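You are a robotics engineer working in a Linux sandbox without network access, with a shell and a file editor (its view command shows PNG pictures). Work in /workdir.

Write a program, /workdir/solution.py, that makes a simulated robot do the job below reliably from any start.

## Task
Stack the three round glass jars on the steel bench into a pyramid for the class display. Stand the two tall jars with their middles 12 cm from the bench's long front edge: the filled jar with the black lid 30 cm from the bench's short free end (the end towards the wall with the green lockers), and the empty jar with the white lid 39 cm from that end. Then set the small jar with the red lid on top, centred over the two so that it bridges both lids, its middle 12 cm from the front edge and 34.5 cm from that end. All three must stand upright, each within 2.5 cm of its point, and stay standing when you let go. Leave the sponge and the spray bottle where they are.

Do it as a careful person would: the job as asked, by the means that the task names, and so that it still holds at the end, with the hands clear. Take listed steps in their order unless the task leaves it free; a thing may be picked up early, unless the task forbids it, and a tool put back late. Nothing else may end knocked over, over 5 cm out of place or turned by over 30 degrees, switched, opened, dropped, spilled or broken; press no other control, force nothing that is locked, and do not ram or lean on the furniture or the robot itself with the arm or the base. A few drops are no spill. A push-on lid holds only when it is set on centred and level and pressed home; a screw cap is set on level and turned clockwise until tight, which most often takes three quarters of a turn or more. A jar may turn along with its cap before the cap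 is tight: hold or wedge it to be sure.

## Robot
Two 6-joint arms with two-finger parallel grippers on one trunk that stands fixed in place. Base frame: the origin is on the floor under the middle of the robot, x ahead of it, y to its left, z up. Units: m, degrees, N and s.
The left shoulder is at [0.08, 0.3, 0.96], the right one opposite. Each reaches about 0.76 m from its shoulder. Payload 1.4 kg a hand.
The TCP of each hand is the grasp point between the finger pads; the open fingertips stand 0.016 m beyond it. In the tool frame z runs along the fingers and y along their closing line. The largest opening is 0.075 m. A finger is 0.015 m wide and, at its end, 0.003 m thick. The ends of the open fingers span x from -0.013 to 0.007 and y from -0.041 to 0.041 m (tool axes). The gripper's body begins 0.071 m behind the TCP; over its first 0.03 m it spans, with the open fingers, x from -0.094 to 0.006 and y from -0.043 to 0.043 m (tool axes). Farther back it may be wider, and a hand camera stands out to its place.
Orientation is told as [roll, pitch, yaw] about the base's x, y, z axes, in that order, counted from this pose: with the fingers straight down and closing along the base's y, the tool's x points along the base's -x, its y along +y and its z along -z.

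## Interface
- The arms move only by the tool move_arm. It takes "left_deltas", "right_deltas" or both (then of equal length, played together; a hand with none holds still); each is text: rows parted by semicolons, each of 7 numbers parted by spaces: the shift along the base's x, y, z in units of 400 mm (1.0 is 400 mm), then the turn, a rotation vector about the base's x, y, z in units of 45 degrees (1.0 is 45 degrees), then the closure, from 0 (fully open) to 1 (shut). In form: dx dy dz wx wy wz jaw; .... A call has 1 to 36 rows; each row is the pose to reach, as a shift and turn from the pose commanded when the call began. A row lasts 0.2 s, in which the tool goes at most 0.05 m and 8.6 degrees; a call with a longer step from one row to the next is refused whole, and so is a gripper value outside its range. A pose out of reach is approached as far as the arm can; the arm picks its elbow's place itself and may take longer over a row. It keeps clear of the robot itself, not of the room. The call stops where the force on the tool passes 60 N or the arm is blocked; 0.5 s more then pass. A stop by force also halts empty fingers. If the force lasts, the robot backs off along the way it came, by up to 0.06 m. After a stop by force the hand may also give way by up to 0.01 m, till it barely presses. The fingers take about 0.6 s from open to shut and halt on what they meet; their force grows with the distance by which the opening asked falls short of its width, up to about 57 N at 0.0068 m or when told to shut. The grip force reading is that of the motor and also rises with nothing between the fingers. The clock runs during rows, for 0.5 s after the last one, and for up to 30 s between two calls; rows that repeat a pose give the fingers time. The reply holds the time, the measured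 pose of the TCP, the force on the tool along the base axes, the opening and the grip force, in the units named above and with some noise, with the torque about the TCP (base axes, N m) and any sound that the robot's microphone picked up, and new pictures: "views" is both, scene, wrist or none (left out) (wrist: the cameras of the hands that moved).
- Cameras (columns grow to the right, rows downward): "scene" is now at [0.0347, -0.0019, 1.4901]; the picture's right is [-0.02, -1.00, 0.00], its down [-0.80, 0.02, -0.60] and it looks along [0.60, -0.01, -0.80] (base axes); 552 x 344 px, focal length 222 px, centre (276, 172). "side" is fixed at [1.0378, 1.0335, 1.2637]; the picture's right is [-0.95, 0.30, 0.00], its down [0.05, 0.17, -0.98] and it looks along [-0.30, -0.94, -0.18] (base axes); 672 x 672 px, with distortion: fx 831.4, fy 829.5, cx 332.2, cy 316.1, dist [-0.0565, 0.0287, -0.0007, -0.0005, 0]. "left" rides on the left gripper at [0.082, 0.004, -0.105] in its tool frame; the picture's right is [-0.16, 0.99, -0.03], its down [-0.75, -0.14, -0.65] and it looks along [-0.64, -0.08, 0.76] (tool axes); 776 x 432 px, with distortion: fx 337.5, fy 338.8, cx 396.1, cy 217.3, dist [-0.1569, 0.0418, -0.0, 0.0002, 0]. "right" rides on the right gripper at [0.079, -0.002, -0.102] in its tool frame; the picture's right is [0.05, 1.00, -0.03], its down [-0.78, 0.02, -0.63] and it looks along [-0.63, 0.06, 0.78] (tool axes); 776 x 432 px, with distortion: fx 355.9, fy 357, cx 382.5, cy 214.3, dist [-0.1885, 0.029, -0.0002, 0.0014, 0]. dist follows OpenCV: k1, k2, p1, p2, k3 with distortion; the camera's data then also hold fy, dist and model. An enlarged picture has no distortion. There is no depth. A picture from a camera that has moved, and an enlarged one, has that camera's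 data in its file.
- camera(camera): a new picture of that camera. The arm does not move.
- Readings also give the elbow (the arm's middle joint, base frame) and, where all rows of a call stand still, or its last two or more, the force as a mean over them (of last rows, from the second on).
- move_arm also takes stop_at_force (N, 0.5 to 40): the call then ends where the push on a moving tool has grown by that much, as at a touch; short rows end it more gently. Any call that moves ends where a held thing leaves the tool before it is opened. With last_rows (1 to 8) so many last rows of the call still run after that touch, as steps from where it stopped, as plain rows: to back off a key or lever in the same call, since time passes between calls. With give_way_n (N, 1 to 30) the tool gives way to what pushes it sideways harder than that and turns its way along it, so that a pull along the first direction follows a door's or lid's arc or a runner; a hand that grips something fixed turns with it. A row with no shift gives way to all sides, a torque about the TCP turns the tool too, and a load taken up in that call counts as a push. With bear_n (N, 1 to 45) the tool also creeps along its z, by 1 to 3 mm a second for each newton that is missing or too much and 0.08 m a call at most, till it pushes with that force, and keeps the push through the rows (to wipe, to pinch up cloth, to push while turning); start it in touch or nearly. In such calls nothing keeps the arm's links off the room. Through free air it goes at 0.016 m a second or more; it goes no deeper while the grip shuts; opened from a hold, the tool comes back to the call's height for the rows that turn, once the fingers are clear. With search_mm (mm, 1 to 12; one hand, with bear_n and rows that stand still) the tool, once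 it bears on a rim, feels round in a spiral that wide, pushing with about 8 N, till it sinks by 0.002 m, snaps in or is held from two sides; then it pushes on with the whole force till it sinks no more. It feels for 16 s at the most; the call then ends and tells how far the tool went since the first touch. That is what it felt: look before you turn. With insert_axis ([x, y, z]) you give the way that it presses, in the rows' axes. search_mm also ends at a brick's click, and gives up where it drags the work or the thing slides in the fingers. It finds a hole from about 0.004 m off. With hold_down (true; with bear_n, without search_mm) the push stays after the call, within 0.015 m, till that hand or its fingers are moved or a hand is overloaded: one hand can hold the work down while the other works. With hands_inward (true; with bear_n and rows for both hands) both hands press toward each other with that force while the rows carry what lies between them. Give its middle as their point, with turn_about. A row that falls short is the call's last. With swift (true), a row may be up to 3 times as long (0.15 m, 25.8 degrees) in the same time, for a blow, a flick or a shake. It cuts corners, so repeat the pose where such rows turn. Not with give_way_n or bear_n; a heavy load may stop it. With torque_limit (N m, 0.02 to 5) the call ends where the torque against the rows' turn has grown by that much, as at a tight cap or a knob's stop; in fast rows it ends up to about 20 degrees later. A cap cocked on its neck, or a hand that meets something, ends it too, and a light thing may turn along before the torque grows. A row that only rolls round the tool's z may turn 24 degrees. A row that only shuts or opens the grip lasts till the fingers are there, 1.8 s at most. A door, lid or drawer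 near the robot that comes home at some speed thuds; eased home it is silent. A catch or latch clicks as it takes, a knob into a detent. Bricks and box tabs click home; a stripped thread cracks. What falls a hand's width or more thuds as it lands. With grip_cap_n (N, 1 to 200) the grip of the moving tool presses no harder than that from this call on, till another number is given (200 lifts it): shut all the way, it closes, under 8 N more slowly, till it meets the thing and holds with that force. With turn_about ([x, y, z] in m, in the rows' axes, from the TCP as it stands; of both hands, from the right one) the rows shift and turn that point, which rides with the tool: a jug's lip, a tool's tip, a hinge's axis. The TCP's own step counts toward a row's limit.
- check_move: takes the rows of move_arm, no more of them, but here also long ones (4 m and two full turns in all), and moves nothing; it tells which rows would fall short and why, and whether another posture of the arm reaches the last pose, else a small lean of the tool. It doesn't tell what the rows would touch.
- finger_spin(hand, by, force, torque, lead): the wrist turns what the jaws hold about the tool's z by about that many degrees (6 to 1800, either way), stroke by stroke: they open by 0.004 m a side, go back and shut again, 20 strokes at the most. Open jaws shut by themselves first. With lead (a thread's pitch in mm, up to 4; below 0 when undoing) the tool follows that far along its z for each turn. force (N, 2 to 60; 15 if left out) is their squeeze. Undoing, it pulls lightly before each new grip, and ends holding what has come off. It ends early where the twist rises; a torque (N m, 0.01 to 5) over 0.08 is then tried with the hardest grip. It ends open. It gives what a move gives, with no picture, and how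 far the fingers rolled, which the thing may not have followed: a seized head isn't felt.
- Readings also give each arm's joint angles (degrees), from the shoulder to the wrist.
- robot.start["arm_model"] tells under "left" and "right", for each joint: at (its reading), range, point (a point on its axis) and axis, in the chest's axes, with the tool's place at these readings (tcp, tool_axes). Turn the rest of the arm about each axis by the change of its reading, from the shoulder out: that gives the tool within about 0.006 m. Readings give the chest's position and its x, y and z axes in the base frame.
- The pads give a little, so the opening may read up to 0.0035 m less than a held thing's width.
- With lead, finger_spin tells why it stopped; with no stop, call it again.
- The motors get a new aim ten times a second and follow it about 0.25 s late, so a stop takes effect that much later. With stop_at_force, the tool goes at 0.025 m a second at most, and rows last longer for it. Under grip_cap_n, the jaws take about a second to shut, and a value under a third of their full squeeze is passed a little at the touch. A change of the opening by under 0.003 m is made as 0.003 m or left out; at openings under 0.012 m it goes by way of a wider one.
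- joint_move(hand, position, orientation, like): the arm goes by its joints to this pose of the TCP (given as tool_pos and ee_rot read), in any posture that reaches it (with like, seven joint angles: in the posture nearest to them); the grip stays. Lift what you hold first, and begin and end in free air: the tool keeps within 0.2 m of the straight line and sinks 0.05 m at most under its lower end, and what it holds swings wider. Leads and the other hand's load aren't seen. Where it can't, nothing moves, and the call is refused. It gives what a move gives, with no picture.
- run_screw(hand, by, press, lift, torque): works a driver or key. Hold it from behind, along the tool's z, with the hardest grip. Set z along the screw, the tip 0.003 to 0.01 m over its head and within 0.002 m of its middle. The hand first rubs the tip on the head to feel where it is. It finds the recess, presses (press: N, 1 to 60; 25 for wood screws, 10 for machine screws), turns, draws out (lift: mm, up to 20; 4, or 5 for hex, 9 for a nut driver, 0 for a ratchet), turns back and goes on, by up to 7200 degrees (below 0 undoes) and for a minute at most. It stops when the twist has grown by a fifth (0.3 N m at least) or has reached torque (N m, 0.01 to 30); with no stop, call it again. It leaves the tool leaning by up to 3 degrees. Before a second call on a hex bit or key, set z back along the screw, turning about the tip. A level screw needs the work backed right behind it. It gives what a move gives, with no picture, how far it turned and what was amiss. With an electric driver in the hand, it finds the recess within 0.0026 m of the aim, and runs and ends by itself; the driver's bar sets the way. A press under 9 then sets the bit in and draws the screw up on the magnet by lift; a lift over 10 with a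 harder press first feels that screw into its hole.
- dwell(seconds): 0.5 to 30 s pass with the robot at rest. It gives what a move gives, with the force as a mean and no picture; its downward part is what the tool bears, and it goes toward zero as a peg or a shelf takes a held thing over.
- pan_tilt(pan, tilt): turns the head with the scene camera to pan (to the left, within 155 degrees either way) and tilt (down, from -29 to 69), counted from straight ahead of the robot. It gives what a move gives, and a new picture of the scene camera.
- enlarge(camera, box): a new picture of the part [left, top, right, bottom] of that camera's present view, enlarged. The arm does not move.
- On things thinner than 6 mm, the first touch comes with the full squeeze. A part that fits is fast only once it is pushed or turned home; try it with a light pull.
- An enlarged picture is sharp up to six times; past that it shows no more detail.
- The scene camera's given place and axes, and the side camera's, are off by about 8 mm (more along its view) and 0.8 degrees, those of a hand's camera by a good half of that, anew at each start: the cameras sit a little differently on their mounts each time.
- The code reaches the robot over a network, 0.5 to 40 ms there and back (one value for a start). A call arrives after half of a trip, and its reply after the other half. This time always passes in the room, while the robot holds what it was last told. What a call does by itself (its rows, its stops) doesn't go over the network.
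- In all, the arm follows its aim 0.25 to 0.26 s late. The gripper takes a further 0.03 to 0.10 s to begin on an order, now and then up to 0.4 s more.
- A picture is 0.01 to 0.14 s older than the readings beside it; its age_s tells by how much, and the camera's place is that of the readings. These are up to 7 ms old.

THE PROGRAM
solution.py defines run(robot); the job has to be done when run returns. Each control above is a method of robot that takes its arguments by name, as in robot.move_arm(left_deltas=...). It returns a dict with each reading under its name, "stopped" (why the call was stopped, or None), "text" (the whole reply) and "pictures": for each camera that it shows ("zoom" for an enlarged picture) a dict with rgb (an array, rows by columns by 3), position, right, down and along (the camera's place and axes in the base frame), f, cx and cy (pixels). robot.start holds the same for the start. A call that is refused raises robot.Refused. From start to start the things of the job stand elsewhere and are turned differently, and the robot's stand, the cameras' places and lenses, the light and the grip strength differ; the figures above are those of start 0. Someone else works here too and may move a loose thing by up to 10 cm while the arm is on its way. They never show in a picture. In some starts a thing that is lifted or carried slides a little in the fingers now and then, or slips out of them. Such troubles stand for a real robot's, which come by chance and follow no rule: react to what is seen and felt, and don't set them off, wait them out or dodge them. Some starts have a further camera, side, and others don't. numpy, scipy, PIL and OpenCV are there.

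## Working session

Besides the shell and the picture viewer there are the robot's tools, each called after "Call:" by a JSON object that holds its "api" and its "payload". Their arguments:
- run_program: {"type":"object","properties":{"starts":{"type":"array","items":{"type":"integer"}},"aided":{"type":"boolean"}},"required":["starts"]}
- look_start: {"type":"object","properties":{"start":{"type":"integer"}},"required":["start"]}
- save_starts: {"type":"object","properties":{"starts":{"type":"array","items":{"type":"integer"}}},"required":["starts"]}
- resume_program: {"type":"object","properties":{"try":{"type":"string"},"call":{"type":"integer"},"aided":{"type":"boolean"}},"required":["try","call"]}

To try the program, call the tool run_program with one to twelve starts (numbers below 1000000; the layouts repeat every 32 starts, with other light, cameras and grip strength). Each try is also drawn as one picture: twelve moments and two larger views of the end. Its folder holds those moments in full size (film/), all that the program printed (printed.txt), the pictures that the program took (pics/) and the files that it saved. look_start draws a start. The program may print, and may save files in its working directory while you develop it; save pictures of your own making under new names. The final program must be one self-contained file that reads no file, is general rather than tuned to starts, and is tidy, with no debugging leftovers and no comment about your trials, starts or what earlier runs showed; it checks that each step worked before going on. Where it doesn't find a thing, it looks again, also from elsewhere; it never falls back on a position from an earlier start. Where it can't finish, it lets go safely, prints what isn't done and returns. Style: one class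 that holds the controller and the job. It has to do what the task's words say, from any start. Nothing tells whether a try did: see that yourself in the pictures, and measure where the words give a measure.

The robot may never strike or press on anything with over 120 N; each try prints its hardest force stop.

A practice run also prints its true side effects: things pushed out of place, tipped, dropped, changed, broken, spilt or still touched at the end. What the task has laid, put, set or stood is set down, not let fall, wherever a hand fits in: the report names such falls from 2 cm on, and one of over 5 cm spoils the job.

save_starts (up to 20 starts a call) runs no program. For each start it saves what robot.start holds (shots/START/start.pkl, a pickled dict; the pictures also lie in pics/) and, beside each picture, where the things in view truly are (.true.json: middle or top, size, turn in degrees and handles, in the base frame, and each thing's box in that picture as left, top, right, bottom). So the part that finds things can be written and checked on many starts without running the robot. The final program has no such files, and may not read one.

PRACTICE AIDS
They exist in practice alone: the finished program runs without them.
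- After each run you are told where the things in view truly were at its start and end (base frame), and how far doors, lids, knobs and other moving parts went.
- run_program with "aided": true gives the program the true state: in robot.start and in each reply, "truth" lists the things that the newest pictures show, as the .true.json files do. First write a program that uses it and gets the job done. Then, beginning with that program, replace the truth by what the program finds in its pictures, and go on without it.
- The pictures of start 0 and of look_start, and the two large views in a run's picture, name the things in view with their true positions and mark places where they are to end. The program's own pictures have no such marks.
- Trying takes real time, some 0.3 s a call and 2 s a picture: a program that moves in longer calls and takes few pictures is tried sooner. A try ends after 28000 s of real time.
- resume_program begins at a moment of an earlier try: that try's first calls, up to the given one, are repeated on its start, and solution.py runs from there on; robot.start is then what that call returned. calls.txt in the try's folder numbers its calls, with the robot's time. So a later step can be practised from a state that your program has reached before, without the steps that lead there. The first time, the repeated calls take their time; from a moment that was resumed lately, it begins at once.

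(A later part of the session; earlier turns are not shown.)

View /workdir/dev/m0.png

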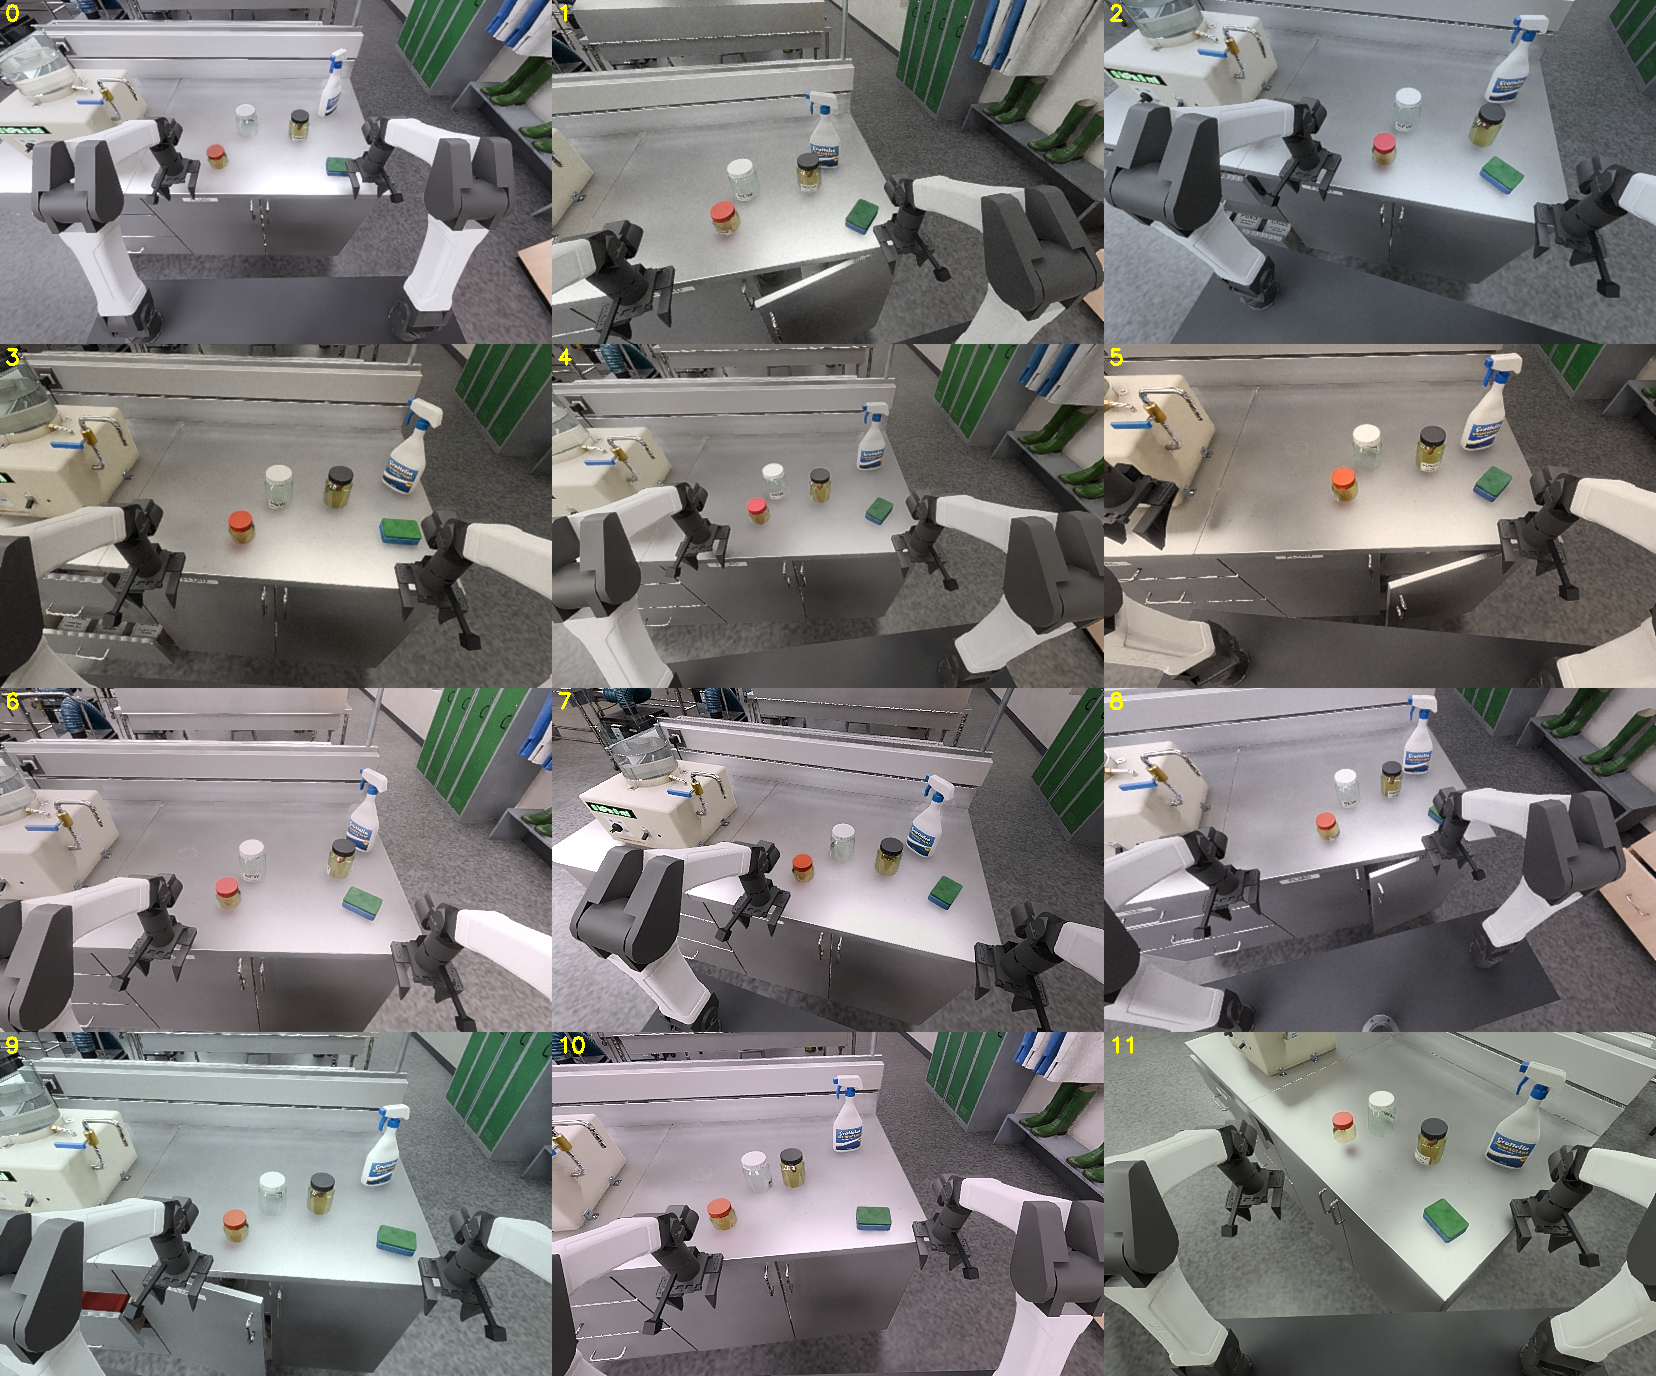

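View /workdir/dev/m1.png

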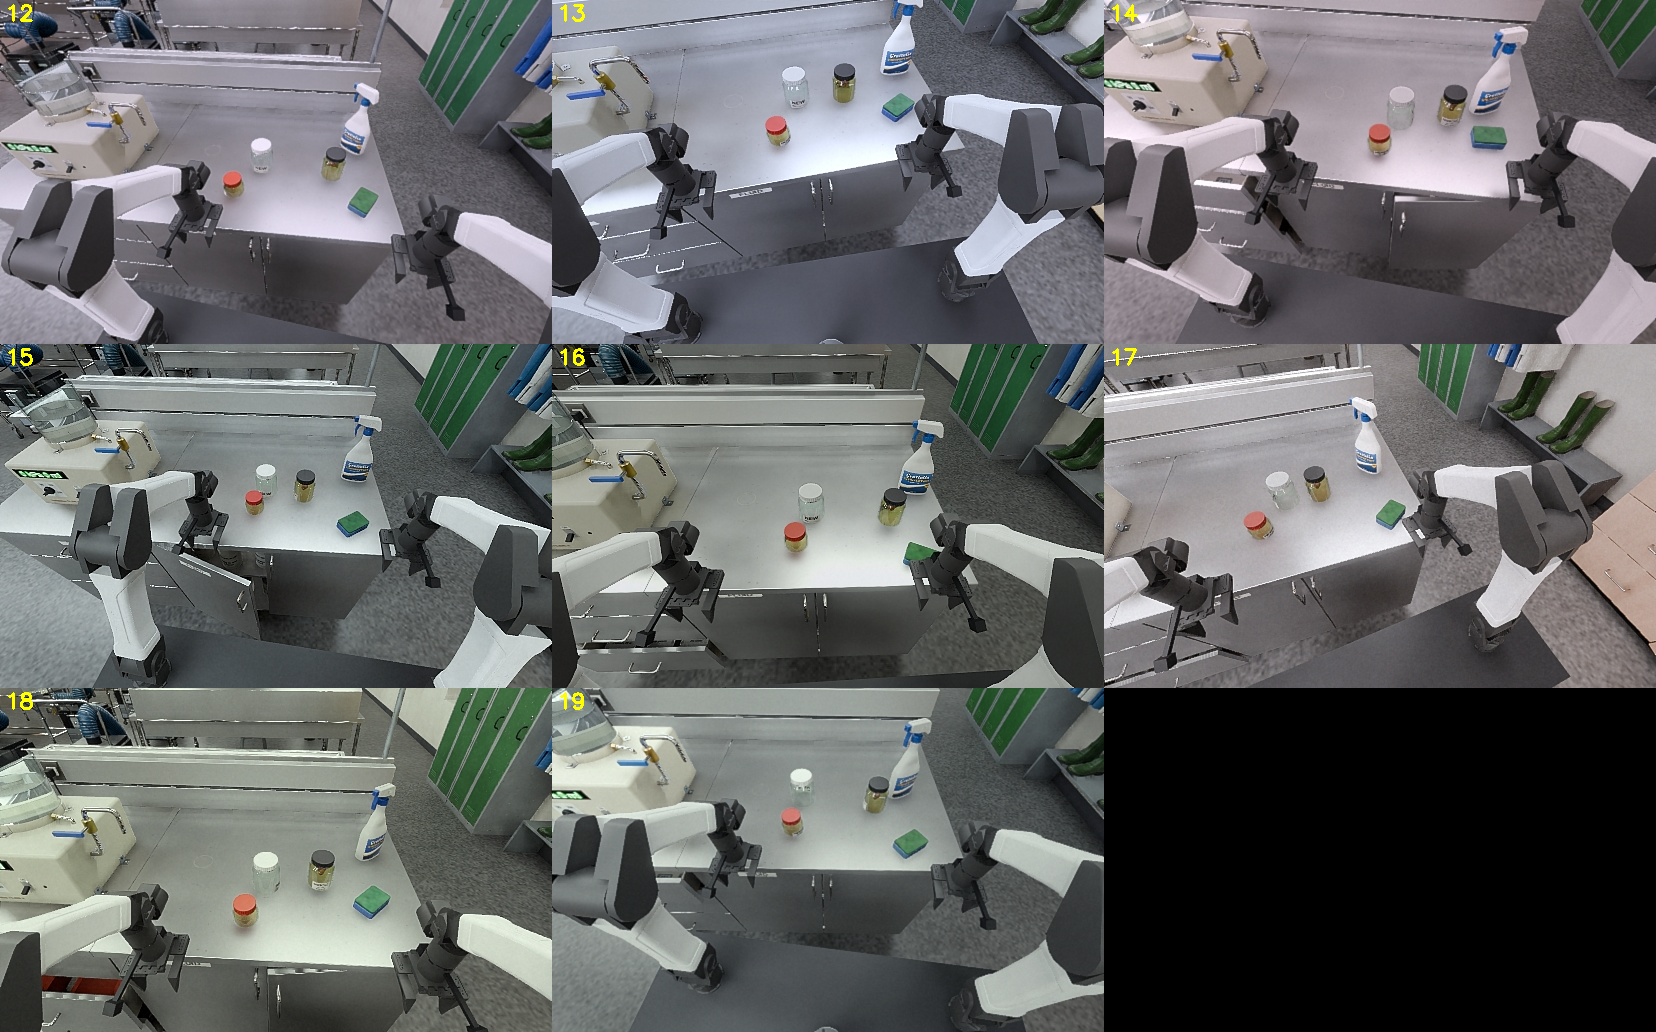

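```bash
cd /workdir; cat > dev/truths.py <<'E'
import json,glob,numpy as np,sys,pickle
for s in sorted(int(x.split('/')[-1]) for x in glob.glob('shots/*')):
    th={}
    for f in glob.glob(f'shots/{s}/pics/*.true.json'):
        for t in json.load(open(f))['things']:
            n=t['name']
            if n=='specimen jar': n='black' if t['size'][2]>0.085 else 'red'
            th[n]=t
    d=pickle.load(open(f'shots/{s}/start.pkl','rb'))
    print('---',s, 'f',d['pictures']['scene']['f'],d['pictures'].get('side',{}).get('position'))
    for n in ['fluid worktop','black','screw-top jar','lid','red','sponge']+[k for k in th if 'spray' in k]:
        t=th.get(n)
        if t: print('  ',n,{k:v for k,v in t.items() if k in('centre','top','size','yaw','foot_top_z')})
    print('   others',[k for k in th if k not in ['fluid worktop','black','screw-top jar','lid','red','sponge']])
E
python3 dev/truths.py
```

```text
--- 0 f 221.5 [1.0378 1.0335 1.2637]
   fluid worktop {'top': [0.751, 0.048, 0.867], 'size': [0.884, 0.648], 'yaw': -91.0}
   black {'centre': [0.689, -0.098, 0.921], 'size': [0.079, 0.079, 0.108], 'yaw': -91.0, 'foot_top_z': [0.867, 0.975]}
   screw-top jar {'centre': [0.719, 0.106, 0.92], 'size': [0.082, 0.082, 0.106], 'yaw': 85.0, 'foot_top_z': [0.867, 0.973]}
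   lid {'centre': [0.719, 0.106, 0.969], 'size': [0.07, 0.07, 0.015], 'yaw': 85.0, 'foot_top_z': [0.961, 0.976]}
   red {'centre': [0.552, 0.202, 0.901], 'size': [0.071, 0.071, 0.069], 'yaw': 90.0, 'foot_top_z': [0.867, 0.935]}
   sponge {'centre': [0.516, -0.232, 0.883]}
   others ['fluid pump outlet valve', 'fluid cupboard left door', 'fluid cupboard right door']
--- 1 f 252.7 [ 0.6006 -1.2354  1.6521]
   fluid worktop {'top': [0.729, 0.077, 0.896], 'size': [0.915, 0.671], 'yaw': -92.0}
   black {'centre': [0.646, -0.114, 0.952], 'size': [0.081, 0.081, 0.112], 'yaw': -102.0, 'foot_top_z': [0.896, 1.008]}
   screw-top jar {'centre': [0.658, 0.09, 0.951], 'size': [0.085, 0.085, 0.11], 'yaw': -92.0, 'foot_top_z': [0.896, 1.006]}
   lid {'centre': [0.658, 0.09, 1.002], 'size': [0.073, 0.072, 0.015], 'yaw': -92.0, 'foot_top_z': [0.994, 1.009]}
   red {'centre': [0.536, 0.145, 0.932], 'size': [0.073, 0.073, 0.071], 'yaw': -112.0, 'foot_top_z': [0.896, 0.967]}
   sponge {'centre': [0.467, -0.237, 0.912]}
   others ['glycerol bottle', 'fluid cupboard left door', 'wetting fluid bottle', 'phenoxy mix bottle', 'fluid cupboard right door']
--- 2 f 263.5 [ 0.9315 -0.8591  1.4382]
   fluid worktop {'top': [0.7, 0.111, 0.872], 'size': [0.9, 0.66], 'yaw': -86.0}
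   black {'centre': [0.631, -0.118, 0.927], 'size': [0.08, 0.08, 0.11], 'yaw': 100.0, 'foot_top_z': [0.872, 0.982]}
   screw-top jar {'centre': [0.63, 0.116, 0.926], 'size': [0.084, 0.084, 0.108], 'yaw': -86.0, 'foot_top_z': [0.872, 0.98]}
   lid {'centre': [0.63, 0.116, 0.976], 'size': [0.072, 0.071, 0.015], 'yaw': -86.0, 'foot_top_z': [0.969, 0.984]}
   red {'centre': [0.482, 0.146, 0.907], 'size': [0.072, 0.072, 0.07], 'yaw': -162.0, 'foot_top_z': [0.872, 0.942]}
   sponge {'centre': [0.499, -0.177, 0.889]}
   others ['fluid cupboard left door', 'fluid pump outlet valve']
--- 3 f 277.0 [ 0.7616 -0.9749  1.4634]
   fluid worktop {'top': [0.72, 0.022, 0.888], 'size': [0.9, 0.66], 'yaw': -92.0}
   black {'centre': [0.66, -0.139, 0.943], 'size': [0.08, 0.08, 0.11], 'yaw': 99.0, 'foot_top_z': [0.888, 0.998]}
   screw-top jar {'centre': [0.651, 0.035, 0.942], 'size': [0.084, 0.084, 0.108], 'yaw': -92.0, 'foot_top_z': [0.888, 0.996]}
   lid {'centre': [0.651, 0.035, 0.992], 'size': [0.072, 0.071, 0.015], 'yaw': -92.0, 'foot_top_z': [0.984, 0.999]}
   red {'centre': [0.511, 0.127, 0.923], 'size': [0.072, 0.072, 0.07], 'yaw': 69.0, 'foot_top_z': [0.888, 0.958]}
   sponge {'centre': [0.534, -0.298, 0.904]}
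   others ['fluid cupboard left door', 'fluid cupboard right door', 'fluid pump outlet valve', 'disinfectant bottle']
--- 4 f 226.8 [ 0.5561 -0.9657  1.4115]
   fluid worktop {'top': [0.747, 0.042, 0.878], 'size': [0.9, 0.66], 'yaw': -94.0}
   black {'centre': [0.654, -0.054, 0.933], 'size': [0.08, 0.08, 0.11], 'yaw': 176.0, 'foot_top_z': [0.878, 0.988]}
   screw-top jar {'centre': [0.696, 0.108, 0.932], 'size': [0.084, 0.084, 0.108], 'yaw': -84.0, 'foot_top_z': [0.878, 0.986]}
   lid {'centre': [0.696, 0.108, 0.982], 'size': [0.072, 0.071, 0.015], 'yaw': -84.0, 'foot_top_z': [0.974, 0.989]}
   red {'centre': [0.573, 0.164, 0.913], 'size': [0.072, 0.072, 0.07], 'yaw': 122.0, 'foot_top_z': [0.878, 0.948]}
   sponge {'centre': [0.543, -0.25, 0.894]}
   others ['fluid cupboard left door', 'fluid pump outlet valve']
--- 5 f 267.5 [ 0.6265 -0.9502  1.4465]
   fluid worktop {'top': [0.672, 0.069, 0.886], 'size': [0.9, 0.66], 'yaw': -83.0}
   black {'centre': [0.63, -0.087, 0.941], 'size': [0.08, 0.08, 0.11], 'yaw': -83.0, 'foot_top_z': [0.886, 0.996]}
   screw-top jar {'centre': [0.617, 0.091, 0.94], 'size': [0.084, 0.084, 0.108], 'yaw': 87.0, 'foot_top_z': [0.886, 0.994]}
   red {'centre': [0.496, 0.139, 0.921], 'size': [0.072, 0.072, 0.07], 'yaw': -151.0, 'foot_top_z': [0.886, 0.956]}
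   sponge {'centre': [0.551, -0.262, 0.902]}
   others ['fluid pump outlet valve', 'fluid pump switch', 'fluid pump pressure dial', 'fluid cupboard right door', 'glycerol bottle', 'disinfectant bottle', 'phenoxy mix bottle']
--- 6 f 266.0 [ 0.4988 -0.8757  1.4893]
   fluid worktop {'top': [0.722, 0.121, 0.898], 'size': [0.915, 0.671], 'yaw': -87.0}
   black {'centre': [0.683, -0.15, 0.954], 'size': [0.081, 0.081, 0.112], 'yaw': 178.0, 'foot_top_z': [0.898, 1.01]}
   screw-top jar {'centre': [0.65, 0.127, 0.953], 'size': [0.085, 0.085, 0.11], 'yaw': -87.0, 'foot_top_z': [0.898, 1.008]}
   lid {'centre': [0.65, 0.127, 1.003], 'size': [0.073, 0.072, 0.015], 'yaw': -87.0, 'foot_top_z': [0.996, 1.011]}
   red {'centre': [0.53, 0.182, 0.933], 'size': [0.073, 0.073, 0.071], 'yaw': 61.0, 'foot_top_z': [0.898, 0.969]}
   sponge {'centre': [0.542, -0.201, 0.914]}
   others ['fluid cupboard left door']
--- 7 f 245.5 [0.4263 1.139  1.374 ]
   fluid worktop {'top': [0.703, 0.13, 0.886], 'size': [0.9, 0.66], 'yaw': -87.0}
   black {'centre': [0.634, -0.002, 0.941], 'size': [0.08, 0.08, 0.11], 'yaw': 84.0, 'foot_top_z': [0.886, 0.996]}
   screw-top jar {'centre': [0.652, 0.158, 0.94], 'size': [0.084, 0.084, 0.108], 'yaw': -178.0, 'foot_top_z': [0.886, 0.994]}
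   lid {'centre': [0.652, 0.158, 0.99], 'size': [0.072, 0.071, 0.015], 'yaw': -178.0, 'foot_top_z': [0.983, 0.998]}
   red {'centre': [0.519, 0.251, 0.921], 'size': [0.072, 0.072, 0.07], 'yaw': 164.0, 'foot_top_z': [0.886, 0.956]}
   sponge {'centre': [0.576, -0.187, 0.902]}
   others ['fluid cupboard left door']
--- 8 f 222.6 [ 0.8197 -1.0579  1.4737]
   fluid worktop {'top': [0.734, -0.071, 0.888], 'size': [0.9, 0.66], 'yaw': -92.0}
   black {'centre': [0.675, -0.222, 0.943], 'size': [0.08, 0.08, 0.11], 'yaw': -81.0, 'foot_top_z': [0.888, 0.998]}
   screw-top jar {'centre': [0.665, -0.059, 0.942], 'size': [0.084, 0.084, 0.108], 'yaw': -92.0, 'foot_top_z': [0.888, 0.996]}
   lid {'centre': [0.665, -0.059, 0.992], 'size': [0.072, 0.071, 0.015], 'yaw': -92.0, 'foot_top_z': [0.985, 1.0]}
   red {'centre': [0.529, 0.033, 0.923], 'size': [0.072, 0.072, 0.07], 'yaw': -52.0, 'foot_top_z': [0.888, 0.958]}
   sponge {'centre': [0.52, -0.371, 0.904]}
   others ['glycerol bottle', 'fluid pump switch', 'fluid pump outlet valve', 'fluid cupboard right door', 'phenoxy mix bottle', 'fluid cupboard left door']
--- 9 f 284.7 [ 0.583  -0.8829  1.3807]
   fluid worktop {'top': [0.76, 0.149, 0.878], 'size': [0.9, 0.66], 'yaw': -84.0}
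   black {'centre': [0.686, 0.007, 0.932], 'size': [0.08, 0.08, 0.11], 'yaw': 100.0, 'foot_top_z': [0.877, 0.987]}
   screw-top jar {'centre': [0.657, 0.147, 0.931], 'size': [0.084, 0.084, 0.108], 'yaw': 89.0, 'foot_top_z': [0.877, 0.985]}
   lid {'centre': [0.657, 0.147, 0.981], 'size': [0.072, 0.071, 0.015], 'yaw': 89.0, 'foot_top_z': [0.974, 0.989]}
   red {'centre': [0.533, 0.224, 0.912], 'size': [0.072, 0.072, 0.07], 'yaw': 51.0, 'foot_top_z': [0.877, 0.947]}
   sponge {'centre': [0.582, -0.208, 0.894]}
   others ['fluid cupboard left door', 'wetting fluid bottle']
--- 10 f 264.4 [ 0.9171 -1.1358  1.6588]
   fluid worktop {'top': [0.769, 0.167, 0.903], 'size': [0.915, 0.671], 'yaw': -85.0}
   black {'centre': [0.722, 0.095, 0.959], 'size': [0.081, 0.081, 0.112], 'yaw': 9.0, 'foot_top_z': [0.903, 1.015]}
   screw-top jar {'centre': [0.7, 0.208, 0.958], 'size': [0.085, 0.085, 0.11], 'yaw': -1.0, 'foot_top_z': [0.903, 1.013]}
   lid {'centre': [0.7, 0.208, 1.009], 'size': [0.073, 0.072, 0.015], 'yaw': -1.0, 'foot_top_z': [1.001, 1.017]}
   red {'centre': [0.541, 0.284, 0.939], 'size': [0.073, 0.073, 0.071], 'yaw': 101.0, 'foot_top_z': [0.903, 0.975]}
   sponge {'centre': [0.535, -0.147, 0.92]}
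   others ['fluid cupboard left door']
--- 11 f 267.4 [1.2897 0.792  1.3601]
   fluid worktop {'top': [0.747, -0.096, 0.901], 'size': [0.918, 0.673], 'yaw': -140.0}
   black {'centre': [0.591, -0.149, 0.957], 'size': [0.082, 0.082, 0.112], 'yaw': -140.0, 'foot_top_z': [0.901, 1.013]}
   screw-top jar {'centre': [0.715, -0.013, 0.956], 'size': [0.086, 0.086, 0.11], 'yaw': 48.0, 'foot_top_z': [0.901, 1.011]}
   red {'centre': [0.687, 0.103, 0.937], 'size': [0.073, 0.073, 0.071], 'yaw': 131.0, 'foot_top_z': [0.901, 0.972]}
   sponge {'centre': [0.361, -0.156, 0.918]}
   others ['disinfectant bottle', 'second disinfectant bottle trigger']
--- 12 f 225.3 [ 0.7389 -0.8469  1.4551]
   fluid worktop {'top': [0.713, 0.16, 0.877], 'size': [0.9, 0.66], 'yaw': -85.0}
   black {'centre': [0.659, -0.085, 0.932], 'size': [0.08, 0.08, 0.11], 'yaw': 92.0, 'foot_top_z': [0.877, 0.987]}
   screw-top jar {'centre': [0.656, 0.18, 0.931], 'size': [0.084, 0.084, 0.108], 'yaw': -85.0, 'foot_top_z': [0.877, 0.985]}
   lid {'centre': [0.656, 0.18, 0.981], 'size': [0.072, 0.071, 0.015], 'yaw': -85.0, 'foot_top_z': [0.974, 0.989]}
   red {'centre': [0.515, 0.25, 0.912], 'size': [0.072, 0.072, 0.07], 'yaw': -163.0, 'foot_top_z': [0.877, 0.947]}
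   sponge {'centre': [0.537, -0.19, 0.894]}
   others ['fluid cupboard left door']
--- 13 f 251.1 [ 0.7734 -1.02    1.4632]
   fluid worktop {'top': [0.736, -0.021, 0.875], 'size': [0.9, 0.66], 'yaw': -87.0}
   black {'centre': [0.702, -0.159, 0.93], 'size': [0.08, 0.08, 0.11], 'yaw': 87.0, 'foot_top_z': [0.875, 0.985]}
   screw-top jar {'centre': [0.707, 0.004, 0.929], 'size': [0.084, 0.084, 0.108], 'yaw': -86.0, 'foot_top_z': [0.875, 0.983]}
   red {'centre': [0.546, 0.074, 0.91], 'size': [0.072, 0.072, 0.07], 'yaw': -46.0, 'foot_top_z': [0.875, 0.945]}
   sponge {'centre': [0.603, -0.325, 0.891]}
   others ['fluid pump outlet valve', 'fluid cupboard right door', 'fluid cupboard left door']
--- 14 f 264.9 [0.3458 1.0189 1.4112]
   fluid worktop {'top': [0.749, 0.059, 0.873], 'size': [0.9, 0.66], 'yaw': -88.0}
   black {'centre': [0.695, -0.093, 0.928], 'size': [0.08, 0.08, 0.11], 'yaw': -88.0, 'foot_top_z': [0.873, 0.983]}
   screw-top jar {'centre': [0.656, 0.062, 0.927], 'size': [0.084, 0.084, 0.108], 'yaw': 9.0, 'foot_top_z': [0.873, 0.981]}
   lid {'centre': [0.656, 0.062, 0.977], 'size': [0.072, 0.071, 0.015], 'yaw': 9.0, 'foot_top_z': [0.969, 0.984]}
   red {'centre': [0.54, 0.108, 0.908], 'size': [0.072, 0.072, 0.07], 'yaw': -67.0, 'foot_top_z': [0.873, 0.943]}
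   sponge {'centre': [0.618, -0.212, 0.889]}
   others ['glycerol bottle', 'disinfectant bottle', 'wetting fluid bottle', 'phenoxy mix bottle', 'second disinfectant bottle trigger', 'fluid cupboard right door', 'table tag', 'fluid pump outlet valve', 'fluid cupboard left door']
--- 15 f 226.7 [1.2154 0.9995 1.4044]
   fluid worktop {'top': [0.761, 0.139, 0.871], 'size': [0.884, 0.648], 'yaw': -86.0}
   black {'centre': [0.684, -0.003, 0.925], 'size': [0.079, 0.079, 0.108], 'yaw': -165.0, 'foot_top_z': [0.871, 0.979]}
   screw-top jar {'centre': [0.692, 0.144, 0.924], 'size': [0.082, 0.082, 0.106], 'yaw': -86.0, 'foot_top_z': [0.871, 0.977]}
   lid {'centre': [0.692, 0.144, 0.973], 'size': [0.07, 0.07, 0.015], 'yaw': -86.0, 'foot_top_z': [0.966, 0.98]}
   red {'centre': [0.593, 0.172, 0.905], 'size': [0.071, 0.071, 0.069], 'yaw': 95.0, 'foot_top_z': [0.871, 0.94]}
   sponge {'centre': [0.557, -0.18, 0.887]}
   others ['wetting fluid bottle', 'phenoxy mix bottle', 'fluid cupboard left door', 'fluid pump outlet valve', 'disinfectant bottle']
--- 16 f 248.9 [ 0.5229 -1.0009  1.4495]
   fluid worktop {'top': [0.712, 0.0, 0.882], 'size': [0.9, 0.66], 'yaw': -91.0}
   black {'centre': [0.611, -0.249, 0.937], 'size': [0.08, 0.08, 0.11], 'yaw': 98.0, 'foot_top_z': [0.882, 0.992]}
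   screw-top jar {'centre': [0.642, 0.011, 0.936], 'size': [0.084, 0.084, 0.108], 'yaw': -91.0, 'foot_top_z': [0.882, 0.99]}
   red {'centre': [0.52, 0.059, 0.917], 'size': [0.072, 0.072, 0.07], 'yaw': 119.0, 'foot_top_z': [0.882, 0.952]}
   sponge {'centre': [0.442, -0.304, 0.899]}
   others ['fluid pump outlet valve', 'fluid cupboard right door', 'fluid cupboard left door', 'fluid pump switch']
--- 17 f 229.1 [1.11   0.9973 1.4169]
   fluid worktop {'top': [0.721, 0.084, 0.874], 'size': [0.9, 0.66], 'yaw': -94.0}
   black {'centre': [0.661, -0.031, 0.929], 'size': [0.08, 0.08, 0.11], 'yaw': 176.0, 'foot_top_z': [0.874, 0.984]}
   screw-top jar {'centre': [0.673, 0.085, 0.928], 'size': [0.084, 0.084, 0.108], 'yaw': 179.0, 'foot_top_z': [0.874, 0.982]}
   lid {'centre': [0.673, 0.085, 0.978], 'size': [0.072, 0.071, 0.015], 'yaw': 179.0, 'foot_top_z': [0.97, 0.985]}
   red {'centre': [0.569, 0.177, 0.909], 'size': [0.072, 0.072, 0.07], 'yaw': -42.0, 'foot_top_z': [0.874, 0.944]}
   sponge {'centre': [0.472, -0.23, 0.89]}
   others ['fluid cupboard left door', 'disinfectant bottle']
--- 18 f 269.6 [ 0.7835 -0.9672  1.3615]
   fluid worktop {'top': [0.727, 0.065, 0.889], 'size': [0.9, 0.66], 'yaw': -89.0}
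   black {'centre': [0.67, -0.087, 0.944], 'size': [0.08, 0.08, 0.11], 'yaw': -89.0, 'foot_top_z': [0.889, 0.999]}
   screw-top jar {'centre': [0.641, 0.082, 0.943], 'size': [0.084, 0.084, 0.108], 'yaw': -8.0, 'foot_top_z': [0.889, 0.997]}
   lid {'centre': [0.641, 0.082, 0.993], 'size': [0.072, 0.071, 0.015], 'yaw': -8.0, 'foot_top_z': [0.985, 1.0]}
   red {'centre': [0.51, 0.126, 0.924], 'size': [0.072, 0.072, 0.07], 'yaw': 105.0, 'foot_top_z': [0.889, 0.959]}
   sponge {'centre': [0.588, -0.234, 0.905]}
   others ['fluid cupboard left door', 'fluid cupboard right door', 'glycerol bottle', 'fluid pump outlet valve']
--- 19 f 230.3 [ 1.6457 -0.2002  1.3761]
   fluid worktop {'top': [0.723, 0.104, 0.885], 'size': [0.9, 0.66], 'yaw': -84.0}
   black {'centre': [0.675, -0.087, 0.94], 'size': [0.08, 0.08, 0.11], 'yaw': -179.0, 'foot_top_z': [0.885, 0.995]}
   screw-top jar {'centre': [0.679, 0.177, 0.939], 'size': [0.084, 0.084, 0.108], 'yaw': 95.0, 'foot_top_z': [0.885, 0.993]}
   lid {'centre': [0.679, 0.177, 0.989], 'size': [0.072, 0.071, 0.015], 'yaw': 95.0, 'foot_top_z': [0.982, 0.997]}
   red {'centre': [0.532, 0.187, 0.92], 'size': [0.072, 0.072, 0.07], 'yaw': -39.0, 'foot_top_z': [0.885, 0.955]}
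   sponge {'centre': [0.506, -0.203, 0.902]}
   others ['fluid cupboard left door', 'fluid pump outlet valve', 'table tag']
```

```bash
cd /workdir; cat > dev/kin.py <<'E'
import numpy as np, pickle
from scipy.spatial.transform import Rotation as Rot
R0=np.diag([-1.,1,-1])
def rot_of(e): return Rot.from_euler('xyz',e,degrees=True).as_matrix()@R0
def fk(m,q,chest=np.array([0,0,0.96])):
    R=np.eye(3);t=np.zeros(3);pts=[]
    for i in range(7):
        a=np.array(m['axis'][i]);p=np.array(m['point'][i])
        pts.append(R@p+t+chest)
        if np.linalg.norm(a)<.5: continue
        Ri=Rot.from_rotvec(a/np.linalg.norm(a)*np.radians(q[i]-m['at'][i])).as_matrix()
        t=R@(p-Ri@p)+t;R=R@Ri
    return R@np.array(m['tcp'])+t+chest,R@np.array(m['tool_axes']).T,pts
if __name__=='__main__':
    np.set_printoptions(precision=4,suppress=True)
    for s in (0,5,11):
        d=pickle.load(open(f'shots/{s}/start.pkl','rb'))
        for h in('left','right'):
            m=d['arm_model'][h]
            print(s,h,d[h+'_ee_rot'],d[h+'_joint angles'],np.abs(rot_of(d[h+'_ee_rot'])-np.array(m['tool_axes']).T).max())
            p,R,pts=fk(m,[0,0,0,90,0,90,0]);print(p,R.T.ravel());print(np.array(pts)[[0,1,3,4,5,6]].ravel())
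    for s in range(20):
        d=pickle.load(open(f'shots/{s}/start.pkl','rb'))
        for h in('left','right'):
            c=d['pictures'][h];R=rot_of(d[h+'_ee_rot'])
            print(s,h,R.T@(c['position']-d[h+'_tool_pos']),R.T@c['along'],R.T@c['right'],c['f'],c['rgb'].shape, d['pictures']['scene']['position'] if h=='left' else d['left_ee_rot'])
E
python3 dev/kin.py
```

```text
0 left [-0.4, -0.3, -0.3] [0.0, 26.7, 0.0, 93.0, 60.1, 89.6, -0.2] 0.0008359638314195793
[0.5654 0.3001 1.2399] [ 0.     -0.     -1.     -0.0001  1.      0.      1.      0.0001  0.    ]
[0.06   0.3    0.9191 0.08   0.3    0.96   0.0801 0.3    1.224  0.3251
 0.3    1.284  0.399  0.3001 1.3235 0.4344 0.3001 1.2839]
0 right [0.3, -0.3, 0.5] [0.2, 26.6, 0.0, 93.3, 59.8, 89.7, -0.3] 0.0004641079418771033
[ 0.5653 -0.3     1.24  ] [-0.     -0.0001 -1.      0.      1.     -0.      1.     -0.0001 -0.0001]
[ 0.06   -0.3     0.9191  0.08   -0.3     0.96    0.08   -0.3     1.224
  0.325  -0.3     1.284   0.3989 -0.3     1.3235  0.4343 -0.3     1.284 ]
5 left [0.4, 0.2, 0.3] [-36.2, 1.4, 0.0, 90.8, 87.7, 90.5, -35.9] 0.0007187822342652377
[0.5652 0.2999 1.2399] [-0.0001  0.     -1.      0.0001  1.      0.      1.     -0.0002 -0.    ]
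[0.06   0.3    0.9191 0.08   0.3    0.96   0.0799 0.3    1.224  0.325
 0.3    1.284  0.399  0.3    1.3234 0.4343 0.2999 1.2839]
5 right [-0.1, -0.1, 0.0] [-0.2, 7.9, 0.0, 118.4, 53.6, 90.1, -0.2] 0.0006546742923881335
[ 0.5653 -0.3001  1.24  ] [-0.0002 -0.     -1.      0.0001  1.     -0.      1.     -0.0001 -0.0002]
[ 0.06   -0.3     0.9191  0.08   -0.3     0.96    0.08   -0.3     1.224
  0.325  -0.3     1.284   0.399  -0.3     1.3235  0.4343 -0.3     1.2839]
11 left [0.5, -0.6, 0.0] [-0.3, 26.3, 0.0, 90.9, 62.3, 90.5, -0.3] 0.0007717841162457918
[0.5653 0.3    1.24  ] [-0.      0.     -1.      0.      1.      0.0001  1.     -0.     -0.    ]
[0.06   0.3    0.9191 0.08   0.3    0.96   0.08   0.3    1.224  0.325
 0.3    1.284  0.399  0.3    1.3235 0.4343 0.3001 1.2839]
11 right [-0.7, -0.5, 0.6] [-15.5, 7.2, 0.0, 119.0, 53.1, 90.5, -16.1] 0.0008356036424223053
[ 0.5652 -0.3     1.2401] [ 0.0001  0.     -1.     -0.      1.      0.      1.      0.      0.0001]
[ 0.06   -0.3     0.9191  0.08   -0.3     0.96    0.0801 -0.3     1.224
  0.325  -0.2999  1.2839  0.3989 -0.3     1.3235  0.4343 -0.3     1.284 ]
0 left [ 0.0826  0.0044 -0.1053] [-0.6433 -0.0798  0.7615] [-0.1583  0.987  -0.0303] 337.5 (432, 776, 3) [ 0.0347 -0.0019  1.4901]
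0 right [ 0.0797 -0.003  -0.1024] [-0.6277  0.0577  0.7763] [ 0.0523  0.9981 -0.0319] 355.9 (432, 776, 3) [-0.4, -0.3, -0.3]
1 left [ 0.0793  0.0079 -0.1048] [-0.6132 -0.07    0.7869] [-0.1332  0.991  -0.0156] 322.8 (432, 776, 3) [ 0.0426 -0.0224  1.5065]
1 right [ 0.0819 -0.0059 -0.1081] [-0.6166  0.1281  0.7768] [ 0.1586  0.9866 -0.0367] 362.1 (432, 776, 3) [0.3, 0.0, 0.0]
2 left [ 0.083   0.0027 -0.1066] [-0.5679 -0.0516  0.8215] [-0.0282  0.9987  0.0431] 290.1 (432, 776, 3) [0.0287 0.0211 1.4865]
2 right [ 0.0779 -0.008  -0.1054] [-0.6542  0.1082  0.7486] [ 0.0564  0.9939 -0.0944] 365.2 (432, 776, 3) [-0.4, 0.0, -0.6]
3 left [ 0.0859  0.004  -0.1075] [-0.6428 -0.0929  0.7604] [-0.1511  0.9885 -0.0071] 350.7 (432, 776, 3) [0.0392 0.0044 1.4964]
3 right [ 0.0785 -0.013  -0.1032] [-0.6702  0.0199  0.7418] [-0.0009  0.9996 -0.0277] 309.1 (432, 776, 3) [-0.4, -0.3, 0.0]
4 left [ 0.0865  0.0024 -0.1034] [-0.61   -0.0486  0.7909] [-0.1412  0.9889 -0.048 ] 304.6 (432, 776, 3) [ 0.0374 -0.0107  1.4946]
4 right [ 0.0824 -0.0119 -0.102 ] [-0.6381  0.0685  0.7668] [0.1153 0.9933 0.0069] 298.2 (432, 776, 3) [-0.4, -0.4, 0.0]
5 left [ 0.0834  0.009  -0.1036] [-0.5788 -0.061   0.8133] [-0.1072  0.9943 -0.0017] 294.1 (432, 776, 3) [0.031  0.0076 1.4862]
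5 right [ 0.0785 -0.0144 -0.1017] [-0.6483  0.0401  0.7604] [0.1276 0.9903 0.0564] 359.7 (432, 776, 3) [0.4, 0.2, 0.3]
6 left [ 0.0837  0.013  -0.1077] [-0.5997 -0.0479  0.7988] [-0.15    0.9872 -0.0534] 304.0 (432, 776, 3) [0.044  0.0091 1.5046]
6 right [ 0.0817 -0.0032 -0.1086] [-0.5631  0.0261  0.826 ] [0.1445 0.9872 0.0672] 298.9 (432, 776, 3) [0.4, -0.9, -0.6]
7 left [ 0.0798  0.0097 -0.1051] [-0.6367 -0.0124  0.7709] [-0.0477  0.9986 -0.0233] 311.4 (432, 776, 3) [0.038  0.0256 1.5003]
7 right [ 0.0884 -0.0125 -0.1074] [-0.5497  0.0563  0.8333] [0.1372 0.9902 0.0235] 293.7 (432, 776, 3) [0.3, 0.0, -0.4]
8 left [ 0.0898  0.0024 -0.1077] [-0.6679 -0.0256  0.7438] [-0.091   0.9948 -0.0475] 365.5 (432, 776, 3) [ 0.0259 -0.0187  1.4829]
8 right [ 0.0778 -0.0144 -0.104 ] [-0.578   0.0131  0.8159] [ 0.0089  0.9999 -0.0097] 325.3 (432, 776, 3) [0.2, -0.6, -0.6]
9 left [ 0.0788  0.011  -0.1024] [-0.6557 -0.11    0.747 ] [-0.1126  0.9925  0.0474] 358.5 (432, 776, 3) [0.0419 0.0179 1.5033]
9 right [ 0.0869 -0.0047 -0.1078] [-0.5498  0.0032  0.8353] [0.0153 0.9999 0.0063] 300.5 (432, 776, 3) [0.4, -0.5, -0.6]
10 left [ 0.0824  0.0044 -0.1081] [-0.6606 -0.0815  0.7464] [-0.0506  0.9967  0.064 ] 375.9 (432, 776, 3) [ 0.0416 -0.0027  1.4999]
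10 right [ 0.0776 -0.009  -0.1029] [-0.6493  0.1278  0.7497] [ 0.0754  0.9917 -0.1037] 376.7 (432, 776, 3) [-0.4, 0.0, 0.0]
11 left [ 0.0859  0.0028 -0.1074] [-0.6318 -0.0054  0.775 ] [-0.0421  0.9987 -0.0273] 356.7 (432, 776, 3) [ 0.0314 -0.0037  1.4864]
11 right [ 0.0828 -0.0114 -0.1077] [-0.6184  0.0518  0.7842] [0.1683 0.9834 0.0677] 326.2 (432, 776, 3) [0.5, -0.6, 0.0]
12 left [ 0.0831  0.0075 -0.1044] [-0.6292 -0.0024  0.7773] [-0.0289  0.9993 -0.0204] 339.5 (432, 776, 3) [0.0399 0.0157 1.4994]
12 right [ 0.089  -0.0054 -0.1076] [-0.668   0.1161  0.7351] [ 0.1083  0.9924 -0.0582] 335.5 (432, 776, 3) [-0.2, 0.0, -0.5]
13 left [ 0.0897  0.0026 -0.1078] [-0.5813 -0.0461  0.8124] [-0.0977  0.9951 -0.0136] 364.9 (432, 776, 3) [ 0.0269 -0.0113  1.4823]
13 right [ 0.0825 -0.0131 -0.1071] [-0.6139  0.0406  0.7883] [ 0.0511  0.9986 -0.0116] 317.6 (432, 776, 3) [0.3, -0.7, -0.6]
14 left [ 0.0782  0.0124 -0.1044] [-0.6219 -0.1116  0.7751] [-0.0797  0.9936  0.0791] 332.5 (432, 776, 3) [0.0294 0.0133 1.4854]
14 right [ 0.0808 -0.0087 -0.1062] [-0.6008  0.0591  0.7972] [0.1773 0.9823 0.0608] 361.8 (432, 776, 3) [-0.3, 1.0, 0.0]
15 left [ 0.0792  0.0111 -0.1038] [-0.5779 -0.0101  0.816 ] [0.0017 0.9999 0.0136] 313.8 (432, 776, 3) [0.0378 0.0125 1.4955]
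15 right [ 0.0805 -0.0097 -0.1075] [-0.6574  0.0663  0.7507] [ 0.0435  0.9978 -0.0499] 285.9 (432, 776, 3) [0.5, 0.0, -0.5]
16 left [ 0.0811  0.0054 -0.1065] [-0.5715 -0.0468  0.8192] [-0.1385  0.9896 -0.0401] 310.5 (432, 776, 3) [ 0.0417 -0.0045  1.5   ]
16 right [ 0.083  -0.0139 -0.104 ] [-0.6201  0.0264  0.784 ] [0.0622 0.9979 0.0157] 394.0 (432, 776, 3) [0.3, -0.3, -0.3]
17 left [ 0.082   0.0023 -0.1025] [-0.6252 -0.1004  0.774 ] [-0.1257  0.9917  0.027 ] 332.6 (432, 776, 3) [ 0.0298 -0.0281  1.4903]
17 right [ 0.0874 -0.008  -0.1068] [-0.5853  0.0816  0.8067] [ 0.0893  0.9954 -0.036 ] 296.9 (432, 776, 3) [-0.5, -0.3, -0.6]
18 left [ 0.0796  0.0037 -0.1065] [-0.5769 -0.0509  0.8152] [-0.0463  0.9985  0.0294] 303.4 (432, 776, 3) [0.0464 0.0089 1.5091]
18 right [ 0.0873 -0.0096 -0.1088] [-0.5644  0.1096  0.8183] [0.193  0.9811 0.0017] 311.0 (432, 776, 3) [-0.4, 0.1, -0.6]
19 left [ 0.0794  0.0038 -0.107 ] [-0.6291 -0.0632  0.7748] [-0.1771  0.9821 -0.0638] 320.6 (432, 776, 3) [0.03   0.0098 1.4854]
19 right [ 0.0772 -0.008  -0.104 ] [-0.6222  0.0128  0.7828] [0.0603 0.9977 0.0317] 369.6 (432, 776, 3) [0.2, -0.2, 0.0]
```

```bash
cd /workdir; cat > solution.py <<'E'
import numpy as np, pickle
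from scipy.spatial.transform import Rotation as Rot
R0=np.diag([-1.,1,-1])
def rot_of(e): return Rot.from_euler('xyz',e,degrees=True).as_matrix()@R0
def att(yaw,dip): return rot_of([0,-(90-dip),yaw])
class J:
    def __init__(s,r): s.r=r; s.st=r.start; s.jaw={'left':0,'right':0}; s.log=[]; s.truth={}; s.note(r.start,'start')
    def note(s,d,tag):
        s.log.append((tag,d))
        if 'left_tool_pos' in d: s.st=d
        for t in d.get('truth',[]):
            n=t['name']
            if n=='specimen jar': n='black' if t['size'][2]>0.085 else 'red'
            s.truth[n]=t
        return d
    def pose(s,h): return np.array(s.st[h+'_tool_pos']),rot_of(s.st[h+'_ee_rot'])
    def move(s,h,p,R=None,jaw=None,step=0.03,tag='',**k):
        p0,Ra=s.pose(h); d=np.array(p)-p0
        w=np.zeros(3) if R is None else Rot.from_matrix(R@Ra.T).as_rotvec(degrees=True)
        s.rel(h,d,w,jaw,step,tag,**k)
        print('   err',np.round((s.pose(h)[0]-p)*1000,1))
    def rel(s,h,d,w=(0,0,0),jaw=None,step=0.03,tag='',**k):
        if jaw is not None: s.jaw[h]=jaw
        d=np.array(d,float);w=np.array(w,float)
        n=int(max(1,np.ceil(np.linalg.norm(d)/step),np.ceil(np.linalg.norm(w)/7)))
        rows=';'.join(' '.join('%.5f'%x for x in [*(d*i/n/.4),*(w*i/n/45),s.jaw[h]]) for i in range(1,n+1))
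        k.setdefault('views','none')
        o=s.note(s.r.move_arm(**{h+'_deltas':rows},**k),tag)
        print(tag,o['t'],'d',np.round(d*1000,1),o[h+'_tool_pos'],o[h+'_ee_rot'],'F',o[h+'_contact_force'],o[h+'_opening'],o[h+'_grip_force'],o['stopped'])
def run(robot):
    j=J(robot)
    for h,sg in(('left',1),('right',-1)):
        p,R=j.pose(h)
        j.move(h,[p[0]-.02,p[1],1.03])
        j.move(h,[0.27,0.42*sg,1.08],att(25*sg,60))
    print(j.st['text'])
    o=j.note(robot.pan_tilt(pan=0,tilt=47),'scene'); print(o['text'])
    c=o['pictures']['scene']
    for n in('black','screw-top jar','red'):
        b=j.truth[n]['box'];u=(b[0]+b[2])/2;v=(b[1]+b[3])/2
        o=j.note(robot.enlarge(camera='scene',box=[int(u-46),int(v-29),int(u+46),int(v+29)]),'zoom')
        print({k:(v.shape if k=='rgb' else v) for k,v in o['pictures']['zoom'].items()})
    print(o['text'],list(o))
    o=j.note(robot.enlarge(camera='scene',box=[150,90,420,270]),'zoom')
    print({k:(v.shape if k=='rgb' else v) for k,v in o['pictures']['zoom'].items()})
    for h,n,sg,dip in(('right','black',-1,30),('left','lid',1,25)):
        t=j.truth[n];P=np.array([*t['centre'][:2],t['foot_top_z'][1]-0.007])
        yaw=np.degrees(np.arctan2(P[1]-.3*sg,P[0]-.06));u=np.array([np.cos(np.radians(yaw)),np.sin(np.radians(yaw)),0])
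        R=att(yaw,dip)
        for back,up in((0.14,0.12),(0.09,0.07),(0.07,0.03)):
            j.move(h,P-back*u+[0,0,up],R)
            j.move(h,P-back*u+[0,0,up],R,views='both',tag='look')
        v=np.array([-u[1],u[0],0])
        for d in (1,1,1,1,-1,-1,-1,-1,-1,-1,2,2):
            j.rel(h,v*d/1000)
        if 'side' in robot.start['pictures']: j.note(robot.camera(camera='side'),'side')
        j.note(robot.enlarge(camera='scene',box=[150,90,420,270]),'zoom')
        j.move(h,P-.14*u+[0,0,.12],R)
        j.move(h,[0.27,0.42*sg,1.08],att(25*sg,60))
    pickle.dump(j.log,open('log.pkl','wb'))
E
```

```text
(no output)
```

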